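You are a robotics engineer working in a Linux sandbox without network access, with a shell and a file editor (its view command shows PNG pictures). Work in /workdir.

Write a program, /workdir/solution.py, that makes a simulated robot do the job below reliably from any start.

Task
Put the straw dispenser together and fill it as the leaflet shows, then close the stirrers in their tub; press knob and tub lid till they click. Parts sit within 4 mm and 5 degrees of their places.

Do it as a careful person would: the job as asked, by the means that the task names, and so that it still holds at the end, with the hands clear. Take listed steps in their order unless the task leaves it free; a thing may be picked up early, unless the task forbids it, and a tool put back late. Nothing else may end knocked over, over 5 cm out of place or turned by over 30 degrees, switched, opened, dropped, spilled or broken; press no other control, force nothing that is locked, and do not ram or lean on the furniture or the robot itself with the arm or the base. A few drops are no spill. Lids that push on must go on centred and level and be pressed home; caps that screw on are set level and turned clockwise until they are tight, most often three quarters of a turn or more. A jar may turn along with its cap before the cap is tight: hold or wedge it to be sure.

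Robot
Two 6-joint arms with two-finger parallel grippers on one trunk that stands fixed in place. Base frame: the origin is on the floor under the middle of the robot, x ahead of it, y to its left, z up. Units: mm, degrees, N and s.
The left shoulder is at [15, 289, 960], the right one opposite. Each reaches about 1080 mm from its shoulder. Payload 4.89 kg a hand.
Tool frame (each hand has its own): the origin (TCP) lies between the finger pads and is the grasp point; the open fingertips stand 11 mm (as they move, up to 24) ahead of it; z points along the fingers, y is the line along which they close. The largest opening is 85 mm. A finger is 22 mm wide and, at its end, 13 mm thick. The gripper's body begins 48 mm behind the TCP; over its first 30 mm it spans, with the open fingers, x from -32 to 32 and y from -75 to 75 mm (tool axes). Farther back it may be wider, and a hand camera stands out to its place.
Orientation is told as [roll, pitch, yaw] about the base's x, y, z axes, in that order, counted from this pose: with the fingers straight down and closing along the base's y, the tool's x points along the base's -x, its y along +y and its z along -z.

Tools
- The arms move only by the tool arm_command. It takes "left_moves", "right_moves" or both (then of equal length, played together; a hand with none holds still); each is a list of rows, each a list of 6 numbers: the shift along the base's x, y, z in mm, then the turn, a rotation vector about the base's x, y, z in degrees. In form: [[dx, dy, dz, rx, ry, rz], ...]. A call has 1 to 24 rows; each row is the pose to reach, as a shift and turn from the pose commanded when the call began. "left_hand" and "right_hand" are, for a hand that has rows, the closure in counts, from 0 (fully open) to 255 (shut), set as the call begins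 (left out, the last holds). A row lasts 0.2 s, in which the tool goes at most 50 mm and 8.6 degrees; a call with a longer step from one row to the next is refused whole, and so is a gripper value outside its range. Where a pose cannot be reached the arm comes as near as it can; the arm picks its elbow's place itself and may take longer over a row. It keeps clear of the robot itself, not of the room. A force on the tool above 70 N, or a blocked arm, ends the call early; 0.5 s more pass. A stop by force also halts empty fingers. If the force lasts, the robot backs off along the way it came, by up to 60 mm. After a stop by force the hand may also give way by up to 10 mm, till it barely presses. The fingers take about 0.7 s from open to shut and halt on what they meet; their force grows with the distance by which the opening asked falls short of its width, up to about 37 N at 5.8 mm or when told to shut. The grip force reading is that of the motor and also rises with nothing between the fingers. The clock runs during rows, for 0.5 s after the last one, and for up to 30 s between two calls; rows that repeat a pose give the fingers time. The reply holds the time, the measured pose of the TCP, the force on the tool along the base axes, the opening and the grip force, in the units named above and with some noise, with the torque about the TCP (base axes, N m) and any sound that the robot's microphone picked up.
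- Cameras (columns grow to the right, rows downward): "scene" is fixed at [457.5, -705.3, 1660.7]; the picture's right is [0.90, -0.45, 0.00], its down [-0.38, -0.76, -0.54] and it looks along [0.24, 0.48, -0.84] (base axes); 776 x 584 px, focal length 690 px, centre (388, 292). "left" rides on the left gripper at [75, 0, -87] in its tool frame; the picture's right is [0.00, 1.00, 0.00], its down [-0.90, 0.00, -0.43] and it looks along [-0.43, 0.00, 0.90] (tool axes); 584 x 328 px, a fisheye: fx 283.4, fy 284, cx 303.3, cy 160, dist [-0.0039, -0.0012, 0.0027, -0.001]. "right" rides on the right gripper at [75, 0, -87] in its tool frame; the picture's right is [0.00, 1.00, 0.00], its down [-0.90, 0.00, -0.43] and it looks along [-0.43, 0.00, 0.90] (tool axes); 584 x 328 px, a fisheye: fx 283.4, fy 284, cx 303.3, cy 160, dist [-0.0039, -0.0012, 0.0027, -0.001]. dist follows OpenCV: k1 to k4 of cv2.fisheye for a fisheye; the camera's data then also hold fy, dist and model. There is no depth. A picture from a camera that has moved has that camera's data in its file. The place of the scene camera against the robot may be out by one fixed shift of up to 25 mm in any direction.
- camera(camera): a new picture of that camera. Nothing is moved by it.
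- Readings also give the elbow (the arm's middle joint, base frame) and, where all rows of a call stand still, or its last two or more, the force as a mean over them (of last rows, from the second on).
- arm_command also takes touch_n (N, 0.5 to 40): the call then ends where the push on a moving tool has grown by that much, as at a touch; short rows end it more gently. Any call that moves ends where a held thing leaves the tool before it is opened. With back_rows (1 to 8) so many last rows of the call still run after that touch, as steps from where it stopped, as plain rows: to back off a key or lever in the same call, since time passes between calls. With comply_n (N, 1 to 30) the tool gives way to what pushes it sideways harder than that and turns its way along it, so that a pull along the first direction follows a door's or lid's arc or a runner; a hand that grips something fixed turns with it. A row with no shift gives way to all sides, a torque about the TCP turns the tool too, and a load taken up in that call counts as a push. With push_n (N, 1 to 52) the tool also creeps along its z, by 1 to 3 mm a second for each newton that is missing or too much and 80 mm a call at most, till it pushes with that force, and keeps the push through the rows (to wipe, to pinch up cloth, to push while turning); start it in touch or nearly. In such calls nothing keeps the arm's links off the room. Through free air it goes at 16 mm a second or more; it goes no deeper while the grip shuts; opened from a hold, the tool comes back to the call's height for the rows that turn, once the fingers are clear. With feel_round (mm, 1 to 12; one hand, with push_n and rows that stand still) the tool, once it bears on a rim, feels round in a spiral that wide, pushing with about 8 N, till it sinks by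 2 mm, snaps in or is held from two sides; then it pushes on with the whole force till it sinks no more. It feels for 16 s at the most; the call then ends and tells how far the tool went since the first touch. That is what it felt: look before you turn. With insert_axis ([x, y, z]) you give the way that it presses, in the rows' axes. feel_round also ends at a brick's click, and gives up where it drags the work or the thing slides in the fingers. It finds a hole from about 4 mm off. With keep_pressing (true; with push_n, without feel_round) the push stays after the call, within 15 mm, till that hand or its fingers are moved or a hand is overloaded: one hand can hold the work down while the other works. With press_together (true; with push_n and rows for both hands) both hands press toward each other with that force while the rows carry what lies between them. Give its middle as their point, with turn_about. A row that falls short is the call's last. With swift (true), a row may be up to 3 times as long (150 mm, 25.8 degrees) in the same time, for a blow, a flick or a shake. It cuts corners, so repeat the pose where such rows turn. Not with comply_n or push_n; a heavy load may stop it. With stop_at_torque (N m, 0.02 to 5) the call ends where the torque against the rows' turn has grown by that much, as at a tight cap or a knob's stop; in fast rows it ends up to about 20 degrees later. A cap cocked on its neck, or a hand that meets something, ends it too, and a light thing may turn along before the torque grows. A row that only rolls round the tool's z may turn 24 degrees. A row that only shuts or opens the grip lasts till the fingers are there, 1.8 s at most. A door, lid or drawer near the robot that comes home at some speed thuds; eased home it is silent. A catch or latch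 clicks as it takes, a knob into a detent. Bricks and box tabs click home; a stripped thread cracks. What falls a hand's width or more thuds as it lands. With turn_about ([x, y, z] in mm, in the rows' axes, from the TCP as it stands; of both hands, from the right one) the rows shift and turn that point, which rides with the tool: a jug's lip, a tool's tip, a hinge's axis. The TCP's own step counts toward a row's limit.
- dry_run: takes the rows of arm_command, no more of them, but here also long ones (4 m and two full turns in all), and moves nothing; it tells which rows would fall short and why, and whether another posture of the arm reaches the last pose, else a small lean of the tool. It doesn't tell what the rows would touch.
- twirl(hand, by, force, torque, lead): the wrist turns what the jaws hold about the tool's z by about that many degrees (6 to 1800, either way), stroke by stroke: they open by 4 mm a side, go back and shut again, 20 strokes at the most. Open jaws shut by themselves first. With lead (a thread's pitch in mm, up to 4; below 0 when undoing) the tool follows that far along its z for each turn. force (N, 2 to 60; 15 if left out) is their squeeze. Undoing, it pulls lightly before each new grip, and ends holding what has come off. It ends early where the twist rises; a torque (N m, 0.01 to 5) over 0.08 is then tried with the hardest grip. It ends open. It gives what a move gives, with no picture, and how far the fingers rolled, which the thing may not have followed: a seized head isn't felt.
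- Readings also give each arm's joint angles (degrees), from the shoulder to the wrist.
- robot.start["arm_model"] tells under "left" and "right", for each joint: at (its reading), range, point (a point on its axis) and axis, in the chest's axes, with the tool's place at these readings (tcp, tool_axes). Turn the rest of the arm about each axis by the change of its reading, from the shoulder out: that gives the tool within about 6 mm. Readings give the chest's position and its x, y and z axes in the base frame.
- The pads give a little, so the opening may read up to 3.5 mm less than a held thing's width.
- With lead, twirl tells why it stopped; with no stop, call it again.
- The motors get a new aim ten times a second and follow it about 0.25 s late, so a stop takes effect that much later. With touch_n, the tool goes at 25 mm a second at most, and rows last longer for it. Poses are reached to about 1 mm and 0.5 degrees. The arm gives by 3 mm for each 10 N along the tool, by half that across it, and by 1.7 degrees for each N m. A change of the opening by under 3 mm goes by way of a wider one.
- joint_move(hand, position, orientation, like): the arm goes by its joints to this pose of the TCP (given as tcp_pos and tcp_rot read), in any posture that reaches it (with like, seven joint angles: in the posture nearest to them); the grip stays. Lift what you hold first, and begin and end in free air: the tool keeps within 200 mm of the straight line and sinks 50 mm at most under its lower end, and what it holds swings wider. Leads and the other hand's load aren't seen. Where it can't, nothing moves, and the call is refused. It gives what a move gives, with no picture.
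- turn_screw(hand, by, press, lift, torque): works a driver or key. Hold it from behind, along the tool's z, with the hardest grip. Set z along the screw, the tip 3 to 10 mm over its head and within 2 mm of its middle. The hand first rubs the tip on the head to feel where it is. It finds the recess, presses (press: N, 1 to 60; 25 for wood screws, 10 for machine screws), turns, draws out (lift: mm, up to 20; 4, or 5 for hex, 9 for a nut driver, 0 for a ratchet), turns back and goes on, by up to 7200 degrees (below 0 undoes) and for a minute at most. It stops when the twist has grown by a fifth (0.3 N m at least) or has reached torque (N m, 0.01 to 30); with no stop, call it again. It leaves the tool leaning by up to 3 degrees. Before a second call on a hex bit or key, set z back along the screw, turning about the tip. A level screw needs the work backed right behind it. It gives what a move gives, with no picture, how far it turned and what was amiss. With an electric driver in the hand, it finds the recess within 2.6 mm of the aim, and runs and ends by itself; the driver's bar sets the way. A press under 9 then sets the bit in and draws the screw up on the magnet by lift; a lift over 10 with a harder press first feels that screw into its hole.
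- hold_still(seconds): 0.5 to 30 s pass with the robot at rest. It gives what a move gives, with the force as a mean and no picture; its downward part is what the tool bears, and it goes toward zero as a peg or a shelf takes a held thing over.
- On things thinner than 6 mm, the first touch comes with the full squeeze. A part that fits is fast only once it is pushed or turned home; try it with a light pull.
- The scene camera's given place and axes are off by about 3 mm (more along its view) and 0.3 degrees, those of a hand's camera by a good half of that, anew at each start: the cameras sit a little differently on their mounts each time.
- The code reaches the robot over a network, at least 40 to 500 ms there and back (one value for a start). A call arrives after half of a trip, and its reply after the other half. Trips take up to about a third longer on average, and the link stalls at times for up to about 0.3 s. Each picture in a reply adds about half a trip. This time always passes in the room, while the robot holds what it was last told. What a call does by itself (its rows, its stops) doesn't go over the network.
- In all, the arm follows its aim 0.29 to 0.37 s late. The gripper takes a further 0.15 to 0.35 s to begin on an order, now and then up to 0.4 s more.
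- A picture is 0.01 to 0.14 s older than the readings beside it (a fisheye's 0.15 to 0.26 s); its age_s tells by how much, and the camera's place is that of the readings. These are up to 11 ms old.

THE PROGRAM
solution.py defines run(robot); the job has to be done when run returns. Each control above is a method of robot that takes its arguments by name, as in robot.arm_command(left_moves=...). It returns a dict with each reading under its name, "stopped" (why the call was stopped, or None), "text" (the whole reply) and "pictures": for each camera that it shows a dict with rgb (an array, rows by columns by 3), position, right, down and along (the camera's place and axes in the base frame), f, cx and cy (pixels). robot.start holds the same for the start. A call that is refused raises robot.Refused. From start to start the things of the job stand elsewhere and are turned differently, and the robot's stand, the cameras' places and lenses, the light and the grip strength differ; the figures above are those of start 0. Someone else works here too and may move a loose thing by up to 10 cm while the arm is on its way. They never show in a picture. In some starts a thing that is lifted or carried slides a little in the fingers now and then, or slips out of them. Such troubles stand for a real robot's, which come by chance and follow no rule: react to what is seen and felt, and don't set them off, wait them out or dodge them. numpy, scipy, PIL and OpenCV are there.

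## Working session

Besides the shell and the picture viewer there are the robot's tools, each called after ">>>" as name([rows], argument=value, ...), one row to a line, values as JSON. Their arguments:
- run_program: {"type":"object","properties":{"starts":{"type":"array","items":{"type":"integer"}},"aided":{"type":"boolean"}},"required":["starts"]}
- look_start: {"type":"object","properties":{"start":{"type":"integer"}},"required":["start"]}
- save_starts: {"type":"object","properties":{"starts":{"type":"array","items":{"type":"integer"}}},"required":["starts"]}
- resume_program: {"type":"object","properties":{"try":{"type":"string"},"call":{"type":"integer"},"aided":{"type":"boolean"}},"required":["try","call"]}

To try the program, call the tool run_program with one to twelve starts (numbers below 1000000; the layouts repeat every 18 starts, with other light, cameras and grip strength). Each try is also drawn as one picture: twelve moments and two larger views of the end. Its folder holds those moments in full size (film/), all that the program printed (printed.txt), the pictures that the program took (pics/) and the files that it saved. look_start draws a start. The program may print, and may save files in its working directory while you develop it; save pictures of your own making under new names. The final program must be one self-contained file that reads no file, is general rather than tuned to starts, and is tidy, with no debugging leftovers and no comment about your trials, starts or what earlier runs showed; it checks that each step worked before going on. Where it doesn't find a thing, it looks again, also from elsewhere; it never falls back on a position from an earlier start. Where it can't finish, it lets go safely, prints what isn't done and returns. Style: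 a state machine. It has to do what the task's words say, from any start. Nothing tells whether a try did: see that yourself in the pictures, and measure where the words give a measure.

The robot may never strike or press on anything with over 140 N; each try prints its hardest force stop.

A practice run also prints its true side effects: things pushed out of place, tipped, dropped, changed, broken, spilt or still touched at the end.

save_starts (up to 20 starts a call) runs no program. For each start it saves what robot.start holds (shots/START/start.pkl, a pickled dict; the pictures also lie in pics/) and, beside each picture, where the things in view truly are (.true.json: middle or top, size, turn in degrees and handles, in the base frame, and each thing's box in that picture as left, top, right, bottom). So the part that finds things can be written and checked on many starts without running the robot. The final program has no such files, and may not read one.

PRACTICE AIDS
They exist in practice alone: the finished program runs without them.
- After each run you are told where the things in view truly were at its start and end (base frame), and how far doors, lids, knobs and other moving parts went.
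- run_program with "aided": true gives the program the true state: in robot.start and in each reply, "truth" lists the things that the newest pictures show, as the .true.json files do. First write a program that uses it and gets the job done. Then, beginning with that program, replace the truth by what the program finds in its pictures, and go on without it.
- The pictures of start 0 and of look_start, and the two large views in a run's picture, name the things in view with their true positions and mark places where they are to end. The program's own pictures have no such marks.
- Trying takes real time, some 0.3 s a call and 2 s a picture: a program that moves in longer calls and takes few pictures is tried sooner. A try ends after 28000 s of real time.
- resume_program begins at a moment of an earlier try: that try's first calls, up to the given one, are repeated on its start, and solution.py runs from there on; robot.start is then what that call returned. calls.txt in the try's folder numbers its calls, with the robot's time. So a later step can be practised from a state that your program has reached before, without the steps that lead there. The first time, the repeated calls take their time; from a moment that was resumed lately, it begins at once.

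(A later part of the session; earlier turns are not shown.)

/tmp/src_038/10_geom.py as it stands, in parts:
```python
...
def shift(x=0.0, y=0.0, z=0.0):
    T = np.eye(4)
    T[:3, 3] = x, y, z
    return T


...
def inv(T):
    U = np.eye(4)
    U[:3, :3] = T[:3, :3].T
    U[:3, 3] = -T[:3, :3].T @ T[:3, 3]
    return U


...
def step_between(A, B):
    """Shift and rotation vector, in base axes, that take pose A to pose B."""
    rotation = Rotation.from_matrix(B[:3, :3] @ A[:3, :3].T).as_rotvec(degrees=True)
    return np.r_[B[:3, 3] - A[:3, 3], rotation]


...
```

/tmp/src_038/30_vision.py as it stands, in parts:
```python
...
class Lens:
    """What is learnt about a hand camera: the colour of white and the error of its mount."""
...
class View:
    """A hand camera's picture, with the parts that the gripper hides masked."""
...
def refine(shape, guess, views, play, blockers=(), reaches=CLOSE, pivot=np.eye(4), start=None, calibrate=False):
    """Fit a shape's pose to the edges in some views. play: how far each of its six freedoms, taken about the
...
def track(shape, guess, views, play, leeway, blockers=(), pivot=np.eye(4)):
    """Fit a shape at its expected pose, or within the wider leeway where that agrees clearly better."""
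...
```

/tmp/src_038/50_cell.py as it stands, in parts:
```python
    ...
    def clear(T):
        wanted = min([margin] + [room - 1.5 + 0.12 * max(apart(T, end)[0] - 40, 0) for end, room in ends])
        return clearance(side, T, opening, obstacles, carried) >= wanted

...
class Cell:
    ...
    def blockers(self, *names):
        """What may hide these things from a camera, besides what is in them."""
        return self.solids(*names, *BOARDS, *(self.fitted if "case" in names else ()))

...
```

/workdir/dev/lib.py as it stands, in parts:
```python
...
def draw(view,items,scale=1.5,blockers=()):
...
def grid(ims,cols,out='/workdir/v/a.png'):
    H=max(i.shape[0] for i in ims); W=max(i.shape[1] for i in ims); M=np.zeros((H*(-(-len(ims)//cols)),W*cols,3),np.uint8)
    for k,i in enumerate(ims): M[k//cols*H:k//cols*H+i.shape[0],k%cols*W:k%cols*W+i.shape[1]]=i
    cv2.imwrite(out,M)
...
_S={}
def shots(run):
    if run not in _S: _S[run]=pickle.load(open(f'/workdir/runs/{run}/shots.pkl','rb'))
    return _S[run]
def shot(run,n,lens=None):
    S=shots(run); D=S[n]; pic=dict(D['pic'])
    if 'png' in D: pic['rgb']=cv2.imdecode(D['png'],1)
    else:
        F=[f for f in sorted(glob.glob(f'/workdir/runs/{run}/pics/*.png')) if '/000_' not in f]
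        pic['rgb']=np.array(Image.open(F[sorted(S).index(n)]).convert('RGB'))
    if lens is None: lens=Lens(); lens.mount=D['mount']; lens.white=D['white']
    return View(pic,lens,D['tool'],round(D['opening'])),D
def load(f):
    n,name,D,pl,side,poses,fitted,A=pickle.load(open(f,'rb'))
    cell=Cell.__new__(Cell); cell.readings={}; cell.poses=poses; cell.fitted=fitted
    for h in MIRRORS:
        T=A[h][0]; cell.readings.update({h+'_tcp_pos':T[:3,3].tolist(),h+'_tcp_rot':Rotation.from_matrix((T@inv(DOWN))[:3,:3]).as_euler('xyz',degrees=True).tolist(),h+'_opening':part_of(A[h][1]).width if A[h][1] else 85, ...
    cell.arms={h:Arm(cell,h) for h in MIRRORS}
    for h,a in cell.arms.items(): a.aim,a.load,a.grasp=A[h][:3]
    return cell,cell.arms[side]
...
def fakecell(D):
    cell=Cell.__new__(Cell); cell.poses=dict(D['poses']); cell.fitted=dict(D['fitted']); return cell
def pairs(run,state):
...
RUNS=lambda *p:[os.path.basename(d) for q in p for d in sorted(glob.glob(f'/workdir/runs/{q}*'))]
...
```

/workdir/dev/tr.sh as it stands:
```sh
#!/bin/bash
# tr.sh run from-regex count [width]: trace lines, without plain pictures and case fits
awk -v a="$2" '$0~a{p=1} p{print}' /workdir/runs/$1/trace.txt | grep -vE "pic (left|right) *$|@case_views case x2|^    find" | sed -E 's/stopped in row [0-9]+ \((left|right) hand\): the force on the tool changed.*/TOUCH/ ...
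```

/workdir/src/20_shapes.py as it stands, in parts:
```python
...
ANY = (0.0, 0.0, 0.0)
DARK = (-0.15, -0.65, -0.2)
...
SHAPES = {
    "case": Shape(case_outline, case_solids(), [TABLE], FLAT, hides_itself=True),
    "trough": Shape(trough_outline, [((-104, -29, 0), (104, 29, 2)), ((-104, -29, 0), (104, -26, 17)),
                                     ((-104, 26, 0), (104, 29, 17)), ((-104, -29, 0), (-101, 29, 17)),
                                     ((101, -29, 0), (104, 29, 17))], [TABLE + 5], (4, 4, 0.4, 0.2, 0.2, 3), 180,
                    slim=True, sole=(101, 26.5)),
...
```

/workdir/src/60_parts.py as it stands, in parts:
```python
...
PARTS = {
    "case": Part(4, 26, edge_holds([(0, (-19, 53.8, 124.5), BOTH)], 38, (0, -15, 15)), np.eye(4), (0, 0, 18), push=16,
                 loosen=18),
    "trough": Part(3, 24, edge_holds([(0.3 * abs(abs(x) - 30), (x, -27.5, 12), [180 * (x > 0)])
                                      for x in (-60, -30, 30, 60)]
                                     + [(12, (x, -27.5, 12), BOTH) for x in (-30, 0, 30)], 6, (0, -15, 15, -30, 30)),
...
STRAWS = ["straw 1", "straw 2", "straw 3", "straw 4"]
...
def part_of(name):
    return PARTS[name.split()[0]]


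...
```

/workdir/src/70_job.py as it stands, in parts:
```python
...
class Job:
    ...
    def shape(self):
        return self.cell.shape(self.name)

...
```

```bash
cd /workdir; dev/tr.sh 039_start147 '== align roller' 50 150; cat > dev/q.py <<'E'
exec(open('/workdir/dev/lib.py').read())
ims=[]
run='039_start147'
for n in [n for n,d in shots(run).items() if d['name']=='roller' and d['state']=='check'][:4]:
    v,D=shot(run,n); cell=fakecell(D); T=D['poses']['case']@PARTS['roller'].seat
    ims.append(draw(v,[(SHAPES['roller'],T)],1.5,cell.blockers('roller',*STRAWS)))
grid(ims,2)
E
python3 dev/q.py
```

```text
== align roller n96 t274
 98 t279 l16 [-178.0 87.3 253.6|-0.2 -45.9 -25.3] F[-1.1 0.1 -1.1] M[ 1 -1 -2] o85.2 g0.1
 100 t285 r3 [-0.3 -0.1 145.4|-0.2 0 -0.1] F[ 0.9 -0.5 -0.8] M[1 4 0] o29.9 g30.7
 slid [0.3 -1.0 0.7|0.1 -0.1 -0.1] obs [-177.7 86.9 253.8|-0.1 -45.9 -25.2]
== thread roller n100 t285
 101 t287 r6 [-2.4 -0.1 126.4|-0.3 2.4 -0.2] F[ 0.1 0.1 -1.1] M[ 0 2 -2] o29.9 g30.9
 102 t290 r13T [0.8 -0.3 126.2|-0.3 2.4 -0.2] F[-1.7 -0.7 -1.1] M[0 8 1] o29.9 g30.8 TOUCH
 103 t291 r2 [0.2 -0.3 126.2|-0.3 2.4 -0.2] F[-1. -0.5 -1.1] M[ 2 3 -1] o29.9 g29.8
 104 t295 r13T [0 -0.5 113.2|0.0 0 0.0] F[ 0.1 -0.6 -0.7] M[-5 -1 5] o29.9 g30.9
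== insert roller n104 t295
 105 t298 r12T [0.1 -0.4 64.7|0.0 0 0.0] F[-0.6 -0.5 -0.6] M[-2 5 5] o29.9 g30.6
== release roller n105 t298
 106 t300 r3 [0.1 -0.4 64.7|0.0 0 0.0] F[ 0.9 -0.4 0.1] M[1 1 3] o34.7 g0.0
 107 t302 r7 [-27.2 -14.9 127.4|15.1 0.1 0] F[-0.2 0.4 -0.3] M[-1 1 4] o34.7 g0.2
== check roller n107 t302
 tracked [-0.2 0.7 -5.0|0.0 0.9 0.2] 0.81
 110 t311 l16 [-637.5 -168.0 320.8|-0.2 0.1 -20.3] F[ 0.2 -0. 0.8] M[-1 0 1] o85.2 g0.1
 111 t315 r16 [6.5 14.9 194.6|-0.2 -0.4 89.7] F[ 0.6 -0.4 -0.2] M[-1 1 3] o85.2 g0.1
 tracked [-0.3 0.7 -4.8|0.0 1.0 0.3] 0.66
 113 t321 r15 [21.0 0.3 194.5|0.0 -0.1 -0.1] F[ 0.4 -1. 0.8] M[3 4 2] o85.2 g0.0
 tracked [-0.3 0.4 -4.2|0.0 1.0 0.3] 0.65
!! TROUBLE it does not lie at its place
== recover roller n114 t321
!! TROUBLE no hand can take it to its seat
== recover roller n114 t321
== arrange roller n142 t373
 plan right 18 [-19.0 53.8 110.9|0.0 0 0.0] 0 
== locate case n142 t373
 locate case x2 d[0.1 0.2 0|0.0 0.0 0.1] share 0.77
 plan right 18 [-19.0 53.8 110.9|0.0 0 0.0] 0 
== pick case n146 t408
 147 t415 r15 [-18.0 53.4 155.8|0.1 -0.2 0.3] F[-0.4 -0.4 0.2] M[ 2 1 -2] o25.8 g0.0
 pick case x1 d[0.4 0.5 0.0|0.0 0 -0.1] share 0.76
 pick case x3 d[0.1 0.1 0|0.0 0.0 0.0] share 0.67
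 149 t418 r3 [-18.9 54.2 155.9|0.2 -0.2 0.3] F[-0.2 -0.4 0.9] M[ 1 -1 -2] o25.8 g0.1
 150 t421 r12T [-18.7 53.8 111.1|0.2 -0.2 0.3] F[ 0.2 -0.3 -0.2] M[-3 1 -2] o25.8 g0.1
 151 t423 r3 [-18.7 54.7 111.2|0.3 -0.2 -0.2] F[-0.4 2.5 -0. ] M[ 1 -3 -1] o4.2 g28.1
 152 t425 r5 [758.2 -118.5 757.8|0.2 -0.1 -79.4] F[ 0.2 0. -15.8] M[ 9 -49 4] o4.2 g28.2
== carry case n152 t425
 153 t429 r12 [806.6 -109.3 757.7|0.2 0.0 -50.0] F[ 0.1 0.2 -14.3] M[ 34 -38 -2] o4.2 g27.7
== insert case n153 t429
 154 t432 r8T [806.7 -109.2 740.4|-0.2 -0.1 -50.0] F[ 3.2 2. -0.8] M[ 8 -9 3] o4.2 g28.4
== release case n154 t432
 155 t435 r3 [808.0 -108.8 740.3|-0.2 0.1 -49.6] F[ 0.1 -0.1 0.3] M[-2 -2 3] o21.8 g0.1
 156 t438 r7 [-19.1 51.3 149.0|0 0 0] F[-0.8 0.7 -0.1] M[ 0 -1 2] o21.8 g0.1
== check case n156 t438
 157 t442 r16 [-89.5 15.0 200.6|0.0 -0.4 90.1] F[-0. 0.1 0.8] M[-3 3 -1] o85.2 g0.1
 159 t445 r7 [40.6 14.8 199.8|0.0 0 90.1] F[ 1. -0.6 0.1] M[ 2 -3 0] o85.2 g0.1
 161 t449 r15 [-44.6 -0.2 199.8|-0.1 0 179.9] F[-0.4 0.2 0.9] M[-1 1 -1] o85.2 g0.0
 gauge case x3 d[-1.0 -1.3 0.0|0 0.0 -0.4] share 0.79
```

View /workdir/v/a.png

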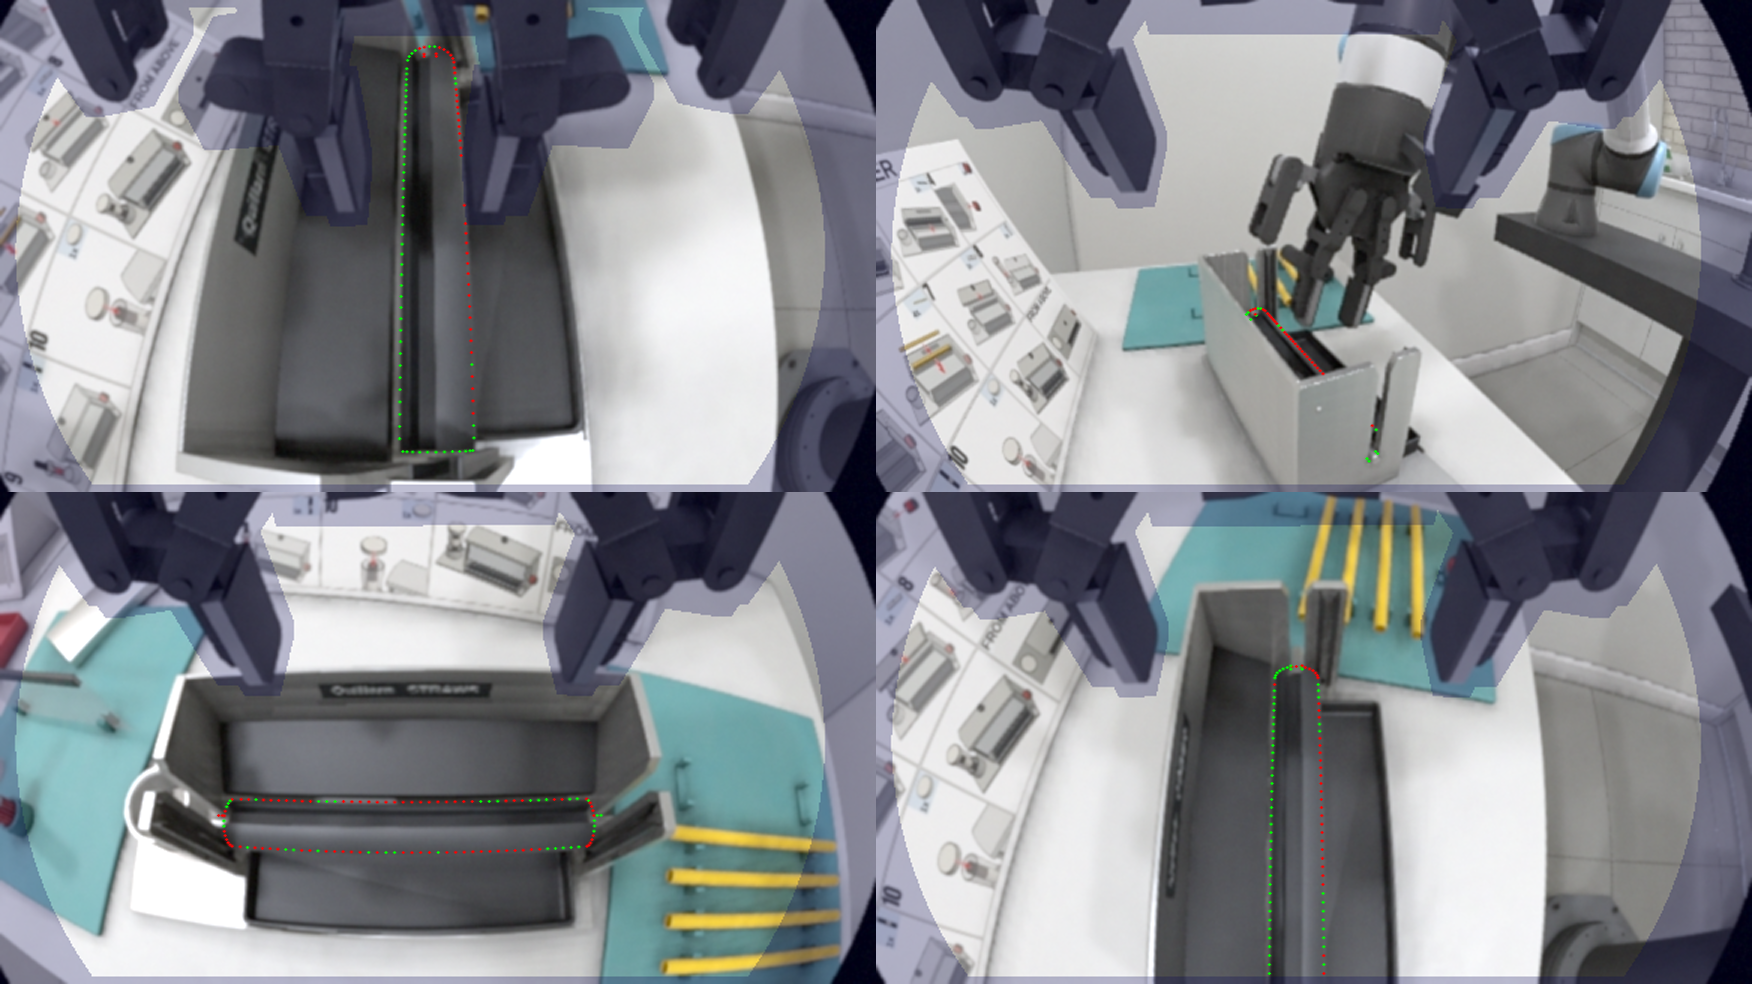

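```bash
cd /workdir; cat > dev/chk.py <<'E'
exec(open('/workdir/dev/lib.py').read())
os.makedirs('/tmp/ck',exist_ok=True)
for run in RUNS(*sys.argv[1:]):
    out=[]
    for a,cell,V,D,E in pairs(run,'check'):
        if D['name']=='case' or D['name']!=E['name']: continue
        W=[]
        for v,d in zip(V,(D,E)): W.append((d['pic'],d['png'],d['mount'],d['white'],v.tool,v.given,round(d['opening']),v.others))
        out.append(dict(run=run,n=a,name=D['name'],poses=cell.poses,fitted=cell.fitted,views=W))
    pickle.dump(out,open(f'/tmp/ck/{run}.pkl','wb')); _S.clear()
E
cat >> dev/lib.py <<'E'
def checks(*kinds,part=(0,1)):
    for f in sorted(glob.glob('/tmp/ck/*.pkl'))[part[0]::part[1]]:
        seen=set()
        for a in pickle.load(open(f,'rb')):
            if kinds and a['name'] not in kinds or a['name'] in seen: continue
            V=[]; seen.add(a['name'])
            for pic,png,m,w,tool,given,o,others in a['views']:
                L=Lens(); L.mount,L.white=m,w; pic=dict(pic,rgb=cv2.imdecode(png,1),position=given[:3,3],right=given[:3,0],down=given[:3,1],along=given[:3,2]); V.append(View(pic,L,tool,o,others))
            yield a,fakecell(a),V
def dev(a,b,sh):
    m=shift(*sh.middle); return step_between(np.eye(4),inv(a@m)@b@m)
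E
export OMP_NUM_THREADS=1; (python3 dev/chk.py 037 039_start14 & python3 dev/chk.py 038 039_start15 039_start16; wait); ls /tmp/ck | wc -l
cat > dev/q.py <<'E'
exec(open('/workdir/dev/lib.py').read())
def anyway(ol):
    def f(eye):
        rows=ol(eye); rows[np.all(rows[:,9:]==DARK,1),9:]=ANY; return rows
    return f
def test(cell,V,name,ol,off=np.eye(4)):
    part=part_of(name); sh=cell.shape(name); sh.outline=ol; rest=cell.poses['case']@part.rest@inv(off); fr=sh.play>0; bl=cell.blockers(name,*STRAWS)
    near=refine(sh,rest,V,0.3*part.slack*fr,bl); tight=refine(sh,rest,V,0.1*part.slack*fr,bl); f=track(sh,rest,V,0.3*part.slack*fr,part.slack*fr,bl); d=dev(rest,f.pose,sh)
    return '%.2f %.2f %.2f(%.0f %.0f %.0f|%.0f)'%(tight.share,near.share,f.share,*d[:3],d[4])
k=int(sys.argv[1]); ol=roller_outline
absent={a['run']:(c,V) for a,c,V in checks('trough',part=(k,2))}
for a,cell,V in checks('roller',part=(k,2)):
    print(a['run'][-3:],' | '.join(test(cell,V,'roller',o) for o in (ol,anyway(ol))),' high ',' | '.join(test(cell,V,'roller',o,shift(z=8)) for o in (ol,anyway(ol))),' absent ',' | '.join(test(*absent[a['run']],'roller',o) for o in (ol,anyway(ol))),flush=True)
E
(python3 dev/q.py 0 > /tmp/o0 & python3 dev/q.py 1 > /tmp/o1; wait); cat /tmp/o0 /tmp/o1 | sed 's/-0 /0 /g; s/-0|/0|/g; s/-0)/0)/g; s/0\././g'
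```

```text
36
100 .54 .72 .72(0 0 -3|0) | .67 .71 .85(1 0 -2|2)  high  .53 .76 .76(1 1 3|-1) | .61 .69 .79(1 0 4|0)  absent  .11 .13 .50(6 -6 0|2) | .39 .52 .60(-1 4 -3|-1)
102 .72 .74 .74(0 -1 1|1) | .75 .74 .74(0 -1 -1|0)  high  .48 .44 .80(0 -1 9|1) | .71 .56 .78(0 -1 6|1)  absent  .12 .16 .39(0 8 1|5) | .65 .67 .67(0 1 2|0)
104 .66 .67 .67(1 0 -1|0) | .91 .92 .92(1 0 0|0)  high  .43 .66 .85(1 0 6|-1) | .47 .51 .73(1 1 2|0)  absent  .11 .39 .56(1 5 2|0) | .49 .58 .84(-2 4 -4|0)
106 .79 .78 .78(0 0 0|0) | .83 .82 .89(0 0 0|0)  high  .43 .70 .80(0 1 7|-2) | .71 .74 .74(0 1 -1|1)  absent  .12 .16 .44(5 -6 1|1) | .48 .55 .55(0 1 1|0)
108 .72 .74 .74(0 0 -1|-1) | .71 .82 .96(0 -1 2|0)  high  .58 .62 .81(0 1 3|1) | .74 .73 .92(0 0 -6|-4)  absent  .12 .15 .61(-3 -11 13|0) | .46 .54 .72(-2 10 -9|0)
110 .66 .64 .64(1 0 1|0) | .83 .87 .87(1 -1 1|0)  high  .34 .48 .70(1 0 8|0) | .60 .75 .84(0 2 1|0)  absent  .15 .14 .38(-2 -5 -2|-4) | .66 .64 .64(0 0 0|0)
112 .67 .67 .67(0 -1 0|0) | .87 .86 .86(0 -1 1|0)  high  .40 .49 .69(0 -1 8|0) | .82 .82 .82(0 -1 3|0)  absent  .18 .30 .60(3 4 3|0) | .59 .61 .80(-1 4 -3|0)
114 .57 .58 .65(0 -1 3|2) | .66 .78 .78(0 -1 2|0)  high  .40 .57 .67(0 -5 -6|0) | .64 .66 .73(0 0 2|0)  absent  .13 .17 .44(6 -5 3|-3) | .66 .69 .69(1 1 2|0)
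116 .36 .39 .54(-1 1 -4|0) | .69 .71 .71(0 -1 0|0)  high  .64 .65 .65(-1 -2 0|0) | .77 .80 .92(-1 -1 0|-1)  absent  .07 .08 .44(-7 -5 0|4) | .35 .48 .78(1 4 0|-4)
119 .80 .79 .86(0 1 -4|1) | .62 .76 .90(0 -2 4|2)  high  .25 .51 .66(0 2 -12|-5) | .73 .67 .92(0 0 -6|-3)  absent  .07 .07 .44(0 -4 -2|1) | .41 .66 .90(-1 6 -3|-1)
124 .59 .74 .74(0 1 -4|0) | .75 .67 .76(0 0 -2|-2)  high  .54 .75 .75(0 1 4|0) | .79 .77 .77(0 -1 2|0)  absent  .19 .18 .37(2 -5 0|-4) | .57 .60 .60(0 0 1|0)
133 .68 .67 .85(0 1 -5|0) | .75 .75 .89(0 -1 1|0)  high  .60 .61 .61(0 -1 0|0) | .77 .78 .94(-1 1 -10|0)  absent  .08 .09 .36(2 -5 0|4) | .53 .70 .70(0 2 1|-1)
144 .64 .63 .71(0 0 -3|0) | .61 .79 .90(0 -2 2|0)  high  .69 .70 .80(0 1 -1|-1) | .51 .68 .86(0 -2 9|1)  absent  .08 .07 .57(-6 -9 12|1) | .35 .58 .96(0 8 -7|0)
146 .60 .61 .80(0 1 -6|1) | .83 .78 .90(1 -2 0|0)  high  .77 .78 .78(0 1 2|0) | .73 .82 .82(0 1 2|0)  absent  .14 .15 .39(-1 -6 0|-7) | .73 .74 .74(0 0 2|0)
148 .64 .63 .63(0 -1 1|0) | .82 .76 .87(0 -2 2|0)  high  .44 .44 .62(0 -1 8|0) | .60 .59 .80(0 -2 6|1)  absent  .11 .35 .53(0 7 0|0) | .45 .46 .82(-1 5 -5|1)
151 .65 .66 .66(0 0 0|0) | .75 .78 .92(0 -1 -1|0)  high  .46 .50 .72(0 -7 -1|0) | .58 .69 .77(0 0 -3|-1)  absent  .08 .09 .38(-3 -6 -1|-2) | .69 .75 .75(0 1 1|0)
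155 .68 .77 .77(-1 1 -1|0) | .92 .93 .93(-1 0 1|1)  high  .75 .76 .76(-1 2 1|1) | .82 .66 .93(-1 0 9|1)  absent  .13 .19 .39(0 -5 0|-1) | .68 .74 .80(2 3 -2|-2)
160 .58 .57 .80(-1 0 -5|1) | .74 .76 .87(0 -1 0|0)  high  .71 .78 .78(0 1 2|0) | .66 .81 .81(0 1 2|0)  absent  .16 .18 .42(-1 -6 0|0) | .54 .50 .65(-3 2 -1|-1)
101 .69 .69 .77(0 -5 3|2) | .64 .76 .89(0 -2 12|5)  high  .42 .43 .73(0 -4 7|4) | .65 .65 .94(0 0 -6|-4)  absent  .01 .01 .43(3 -4 -2|1) | .52 .66 .95(1 6 -5|-1)
103 .46 .45 .56(-4 -8 10|1) | .81 .79 .79(0 0 0|0)  high  .31 .40 .71(0 2 -13|9) | .66 .70 .83(0 2 -14|7)  absent  .12 .11 .37(3 -9 10|2) | .69 .69 .69(0 1 1|0)
105 .54 .56 .66(-1 0 -3|1) | .70 .81 .81(0 0 -2|0)  high  .74 .75 .75(-1 1 1|0) | .62 .67 .73(-1 -2 6|2)  absent  .13 .14 .39(-2 -4 0|2) | .61 .62 .62(0 1 1|0)
107 .65 .68 .68(0 -1 1|0) | .72 .78 .78(0 -1 1|0)  high  .47 .49 .67(0 0 8|0) | .69 .69 .69(0 0 2|0)  absent  .18 .25 .38(-5 -6 0|-5) | .58 .50 .73(-1 2 -1|2)
109 .58 .57 .79(0 1 -6|0) | .69 .72 .84(0 -2 1|0)  high  .79 .79 .79(0 1 2|0) | .79 .79 .79(0 0 0|-1)  absent  .07 .09 .52(2 -11 11|0) | .66 .69 .85(1 9 -8|0)
111 .73 .75 .83(0 0 -1|0) | .70 .73 .92(0 -2 3|0)  high  .68 .64 .83(0 0 6|3) | .46 .55 .93(0 -1 9|0)  absent  .10 .13 .39(2 1 6|0) | .67 .66 .80(2 3 -2|-2)
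113 .62 .66 .66(1 -1 1|0) | .85 .92 .92(1 -1 2|0)  high  .38 .45 .45(1 1 2|0) | .78 .79 .91(1 1 2|0)  absent  .15 .42 .67(4 6 2|0) | .52 .60 .81(2 5 -5|0)
115 .55 .72 .79(0 1 -4|-1) | .76 .77 .86(-1 -1 0|0)  high  .60 .62 .62(-1 -1 0|0) | .58 .89 .89(-1 1 -4|0)  absent  .06 .08 .39(0 -6 0|-2) | .58 .61 .72(0 2 1|-3)
117 .63 .71 .71(0 0 -2|1) | .78 .77 .88(0 -1 1|0)  high  .61 .60 .74(1 2 -1|1) | .61 .62 .69(1 2 -2|0)  absent  .11 .27 .42(4 -4 1|1) | .32 .70 .70(0 1 2|-1)
121 .55 .58 .58(0 -1 -1|0) | .78 .71 .71(0 -1 0|1)  high  .55 .46 .66(1 0 5|-2) | .54 .71 .84(1 0 3|0)  absent  .11 .11 .47(-1 -6 5|0) | .46 .58 .58(0 1 2|0)
126 .80 .85 .85(0 0 -1|0) | .82 .81 .92(0 -1 1|0)  high  .63 .64 .89(-1 0 4|1) | .80 .81 .81(-1 -1 0|0)  absent  .18 .19 .43(-3 -6 4|-2) | .58 .74 .74(1 2 2|-1)
137 .67 .70 .81(0 0 -1|0) | .57 .74 .89(0 -2 4|1)  high  .39 .82 .82(0 2 1|0) | .69 .67 .79(-1 -1 -4|2)  absent  .02 .02 .39(2 -4 -2|0) | .29 .60 .91(0 6 -4|-1)
145 .62 .62 .68(0 -1 -1|1) | .79 .91 .91(0 -1 1|0)  high  .43 .59 .77(0 0 5|1) | .46 .65 .79(0 -1 3|1)  absent  .15 .15 .40(0 -6 0|-4) | .53 .57 .70(0 1 2|-1)
147 .57 .71 .81(0 1 -5|1) | .67 .70 .84(0 -1 1|1)  high  .79 .79 .79(0 1 2|0) | .71 .80 .80(0 1 2|0)  absent  .12 .13 .44(-4 -6 3|-2) | .72 .72 .72(0 0 1|0)
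149 .69 .69 .69(0 0 0|0) | .86 .88 .88(0 -1 1|0)  high  .35 .39 .59(0 1 6|1) | .80 .85 .85(0 0 3|0)  absent  .12 .42 .50(1 1 4|-1) | .48 .56 .80(0 4 -1|3)
152 .85 .85 .85(0 0 -1|0) | .80 .93 .93(0 -1 2|1)  high  .45 .45 .86(0 1 4|1) | .74 .84 .92(0 0 -5|-3)  absent  .17 .17 .43(-3 -6 3|-2) | .79 .77 .77(-1 1 1|0)
158 .66 .67 .67(1 -1 1|0) | .88 .89 .95(1 -1 1|0)  high  .28 .60 .60(1 1 -7|1) | .57 .70 .96(1 -1 9|0)  absent  .04 .13 .48(-1 2 6|-4) | .72 .73 .91(0 2 -2|2)
161 .54 .61 .61(0 -1 1|1) | .65 .66 .75(0 -1 -2|-1)  high  .42 .41 .58(0 0 7|-1) | .67 .65 .79(0 0 5|1)  absent  .18 .19 .42(-4 -7 2|-3) | .69 .70 .70(-1 0 2|0)
```

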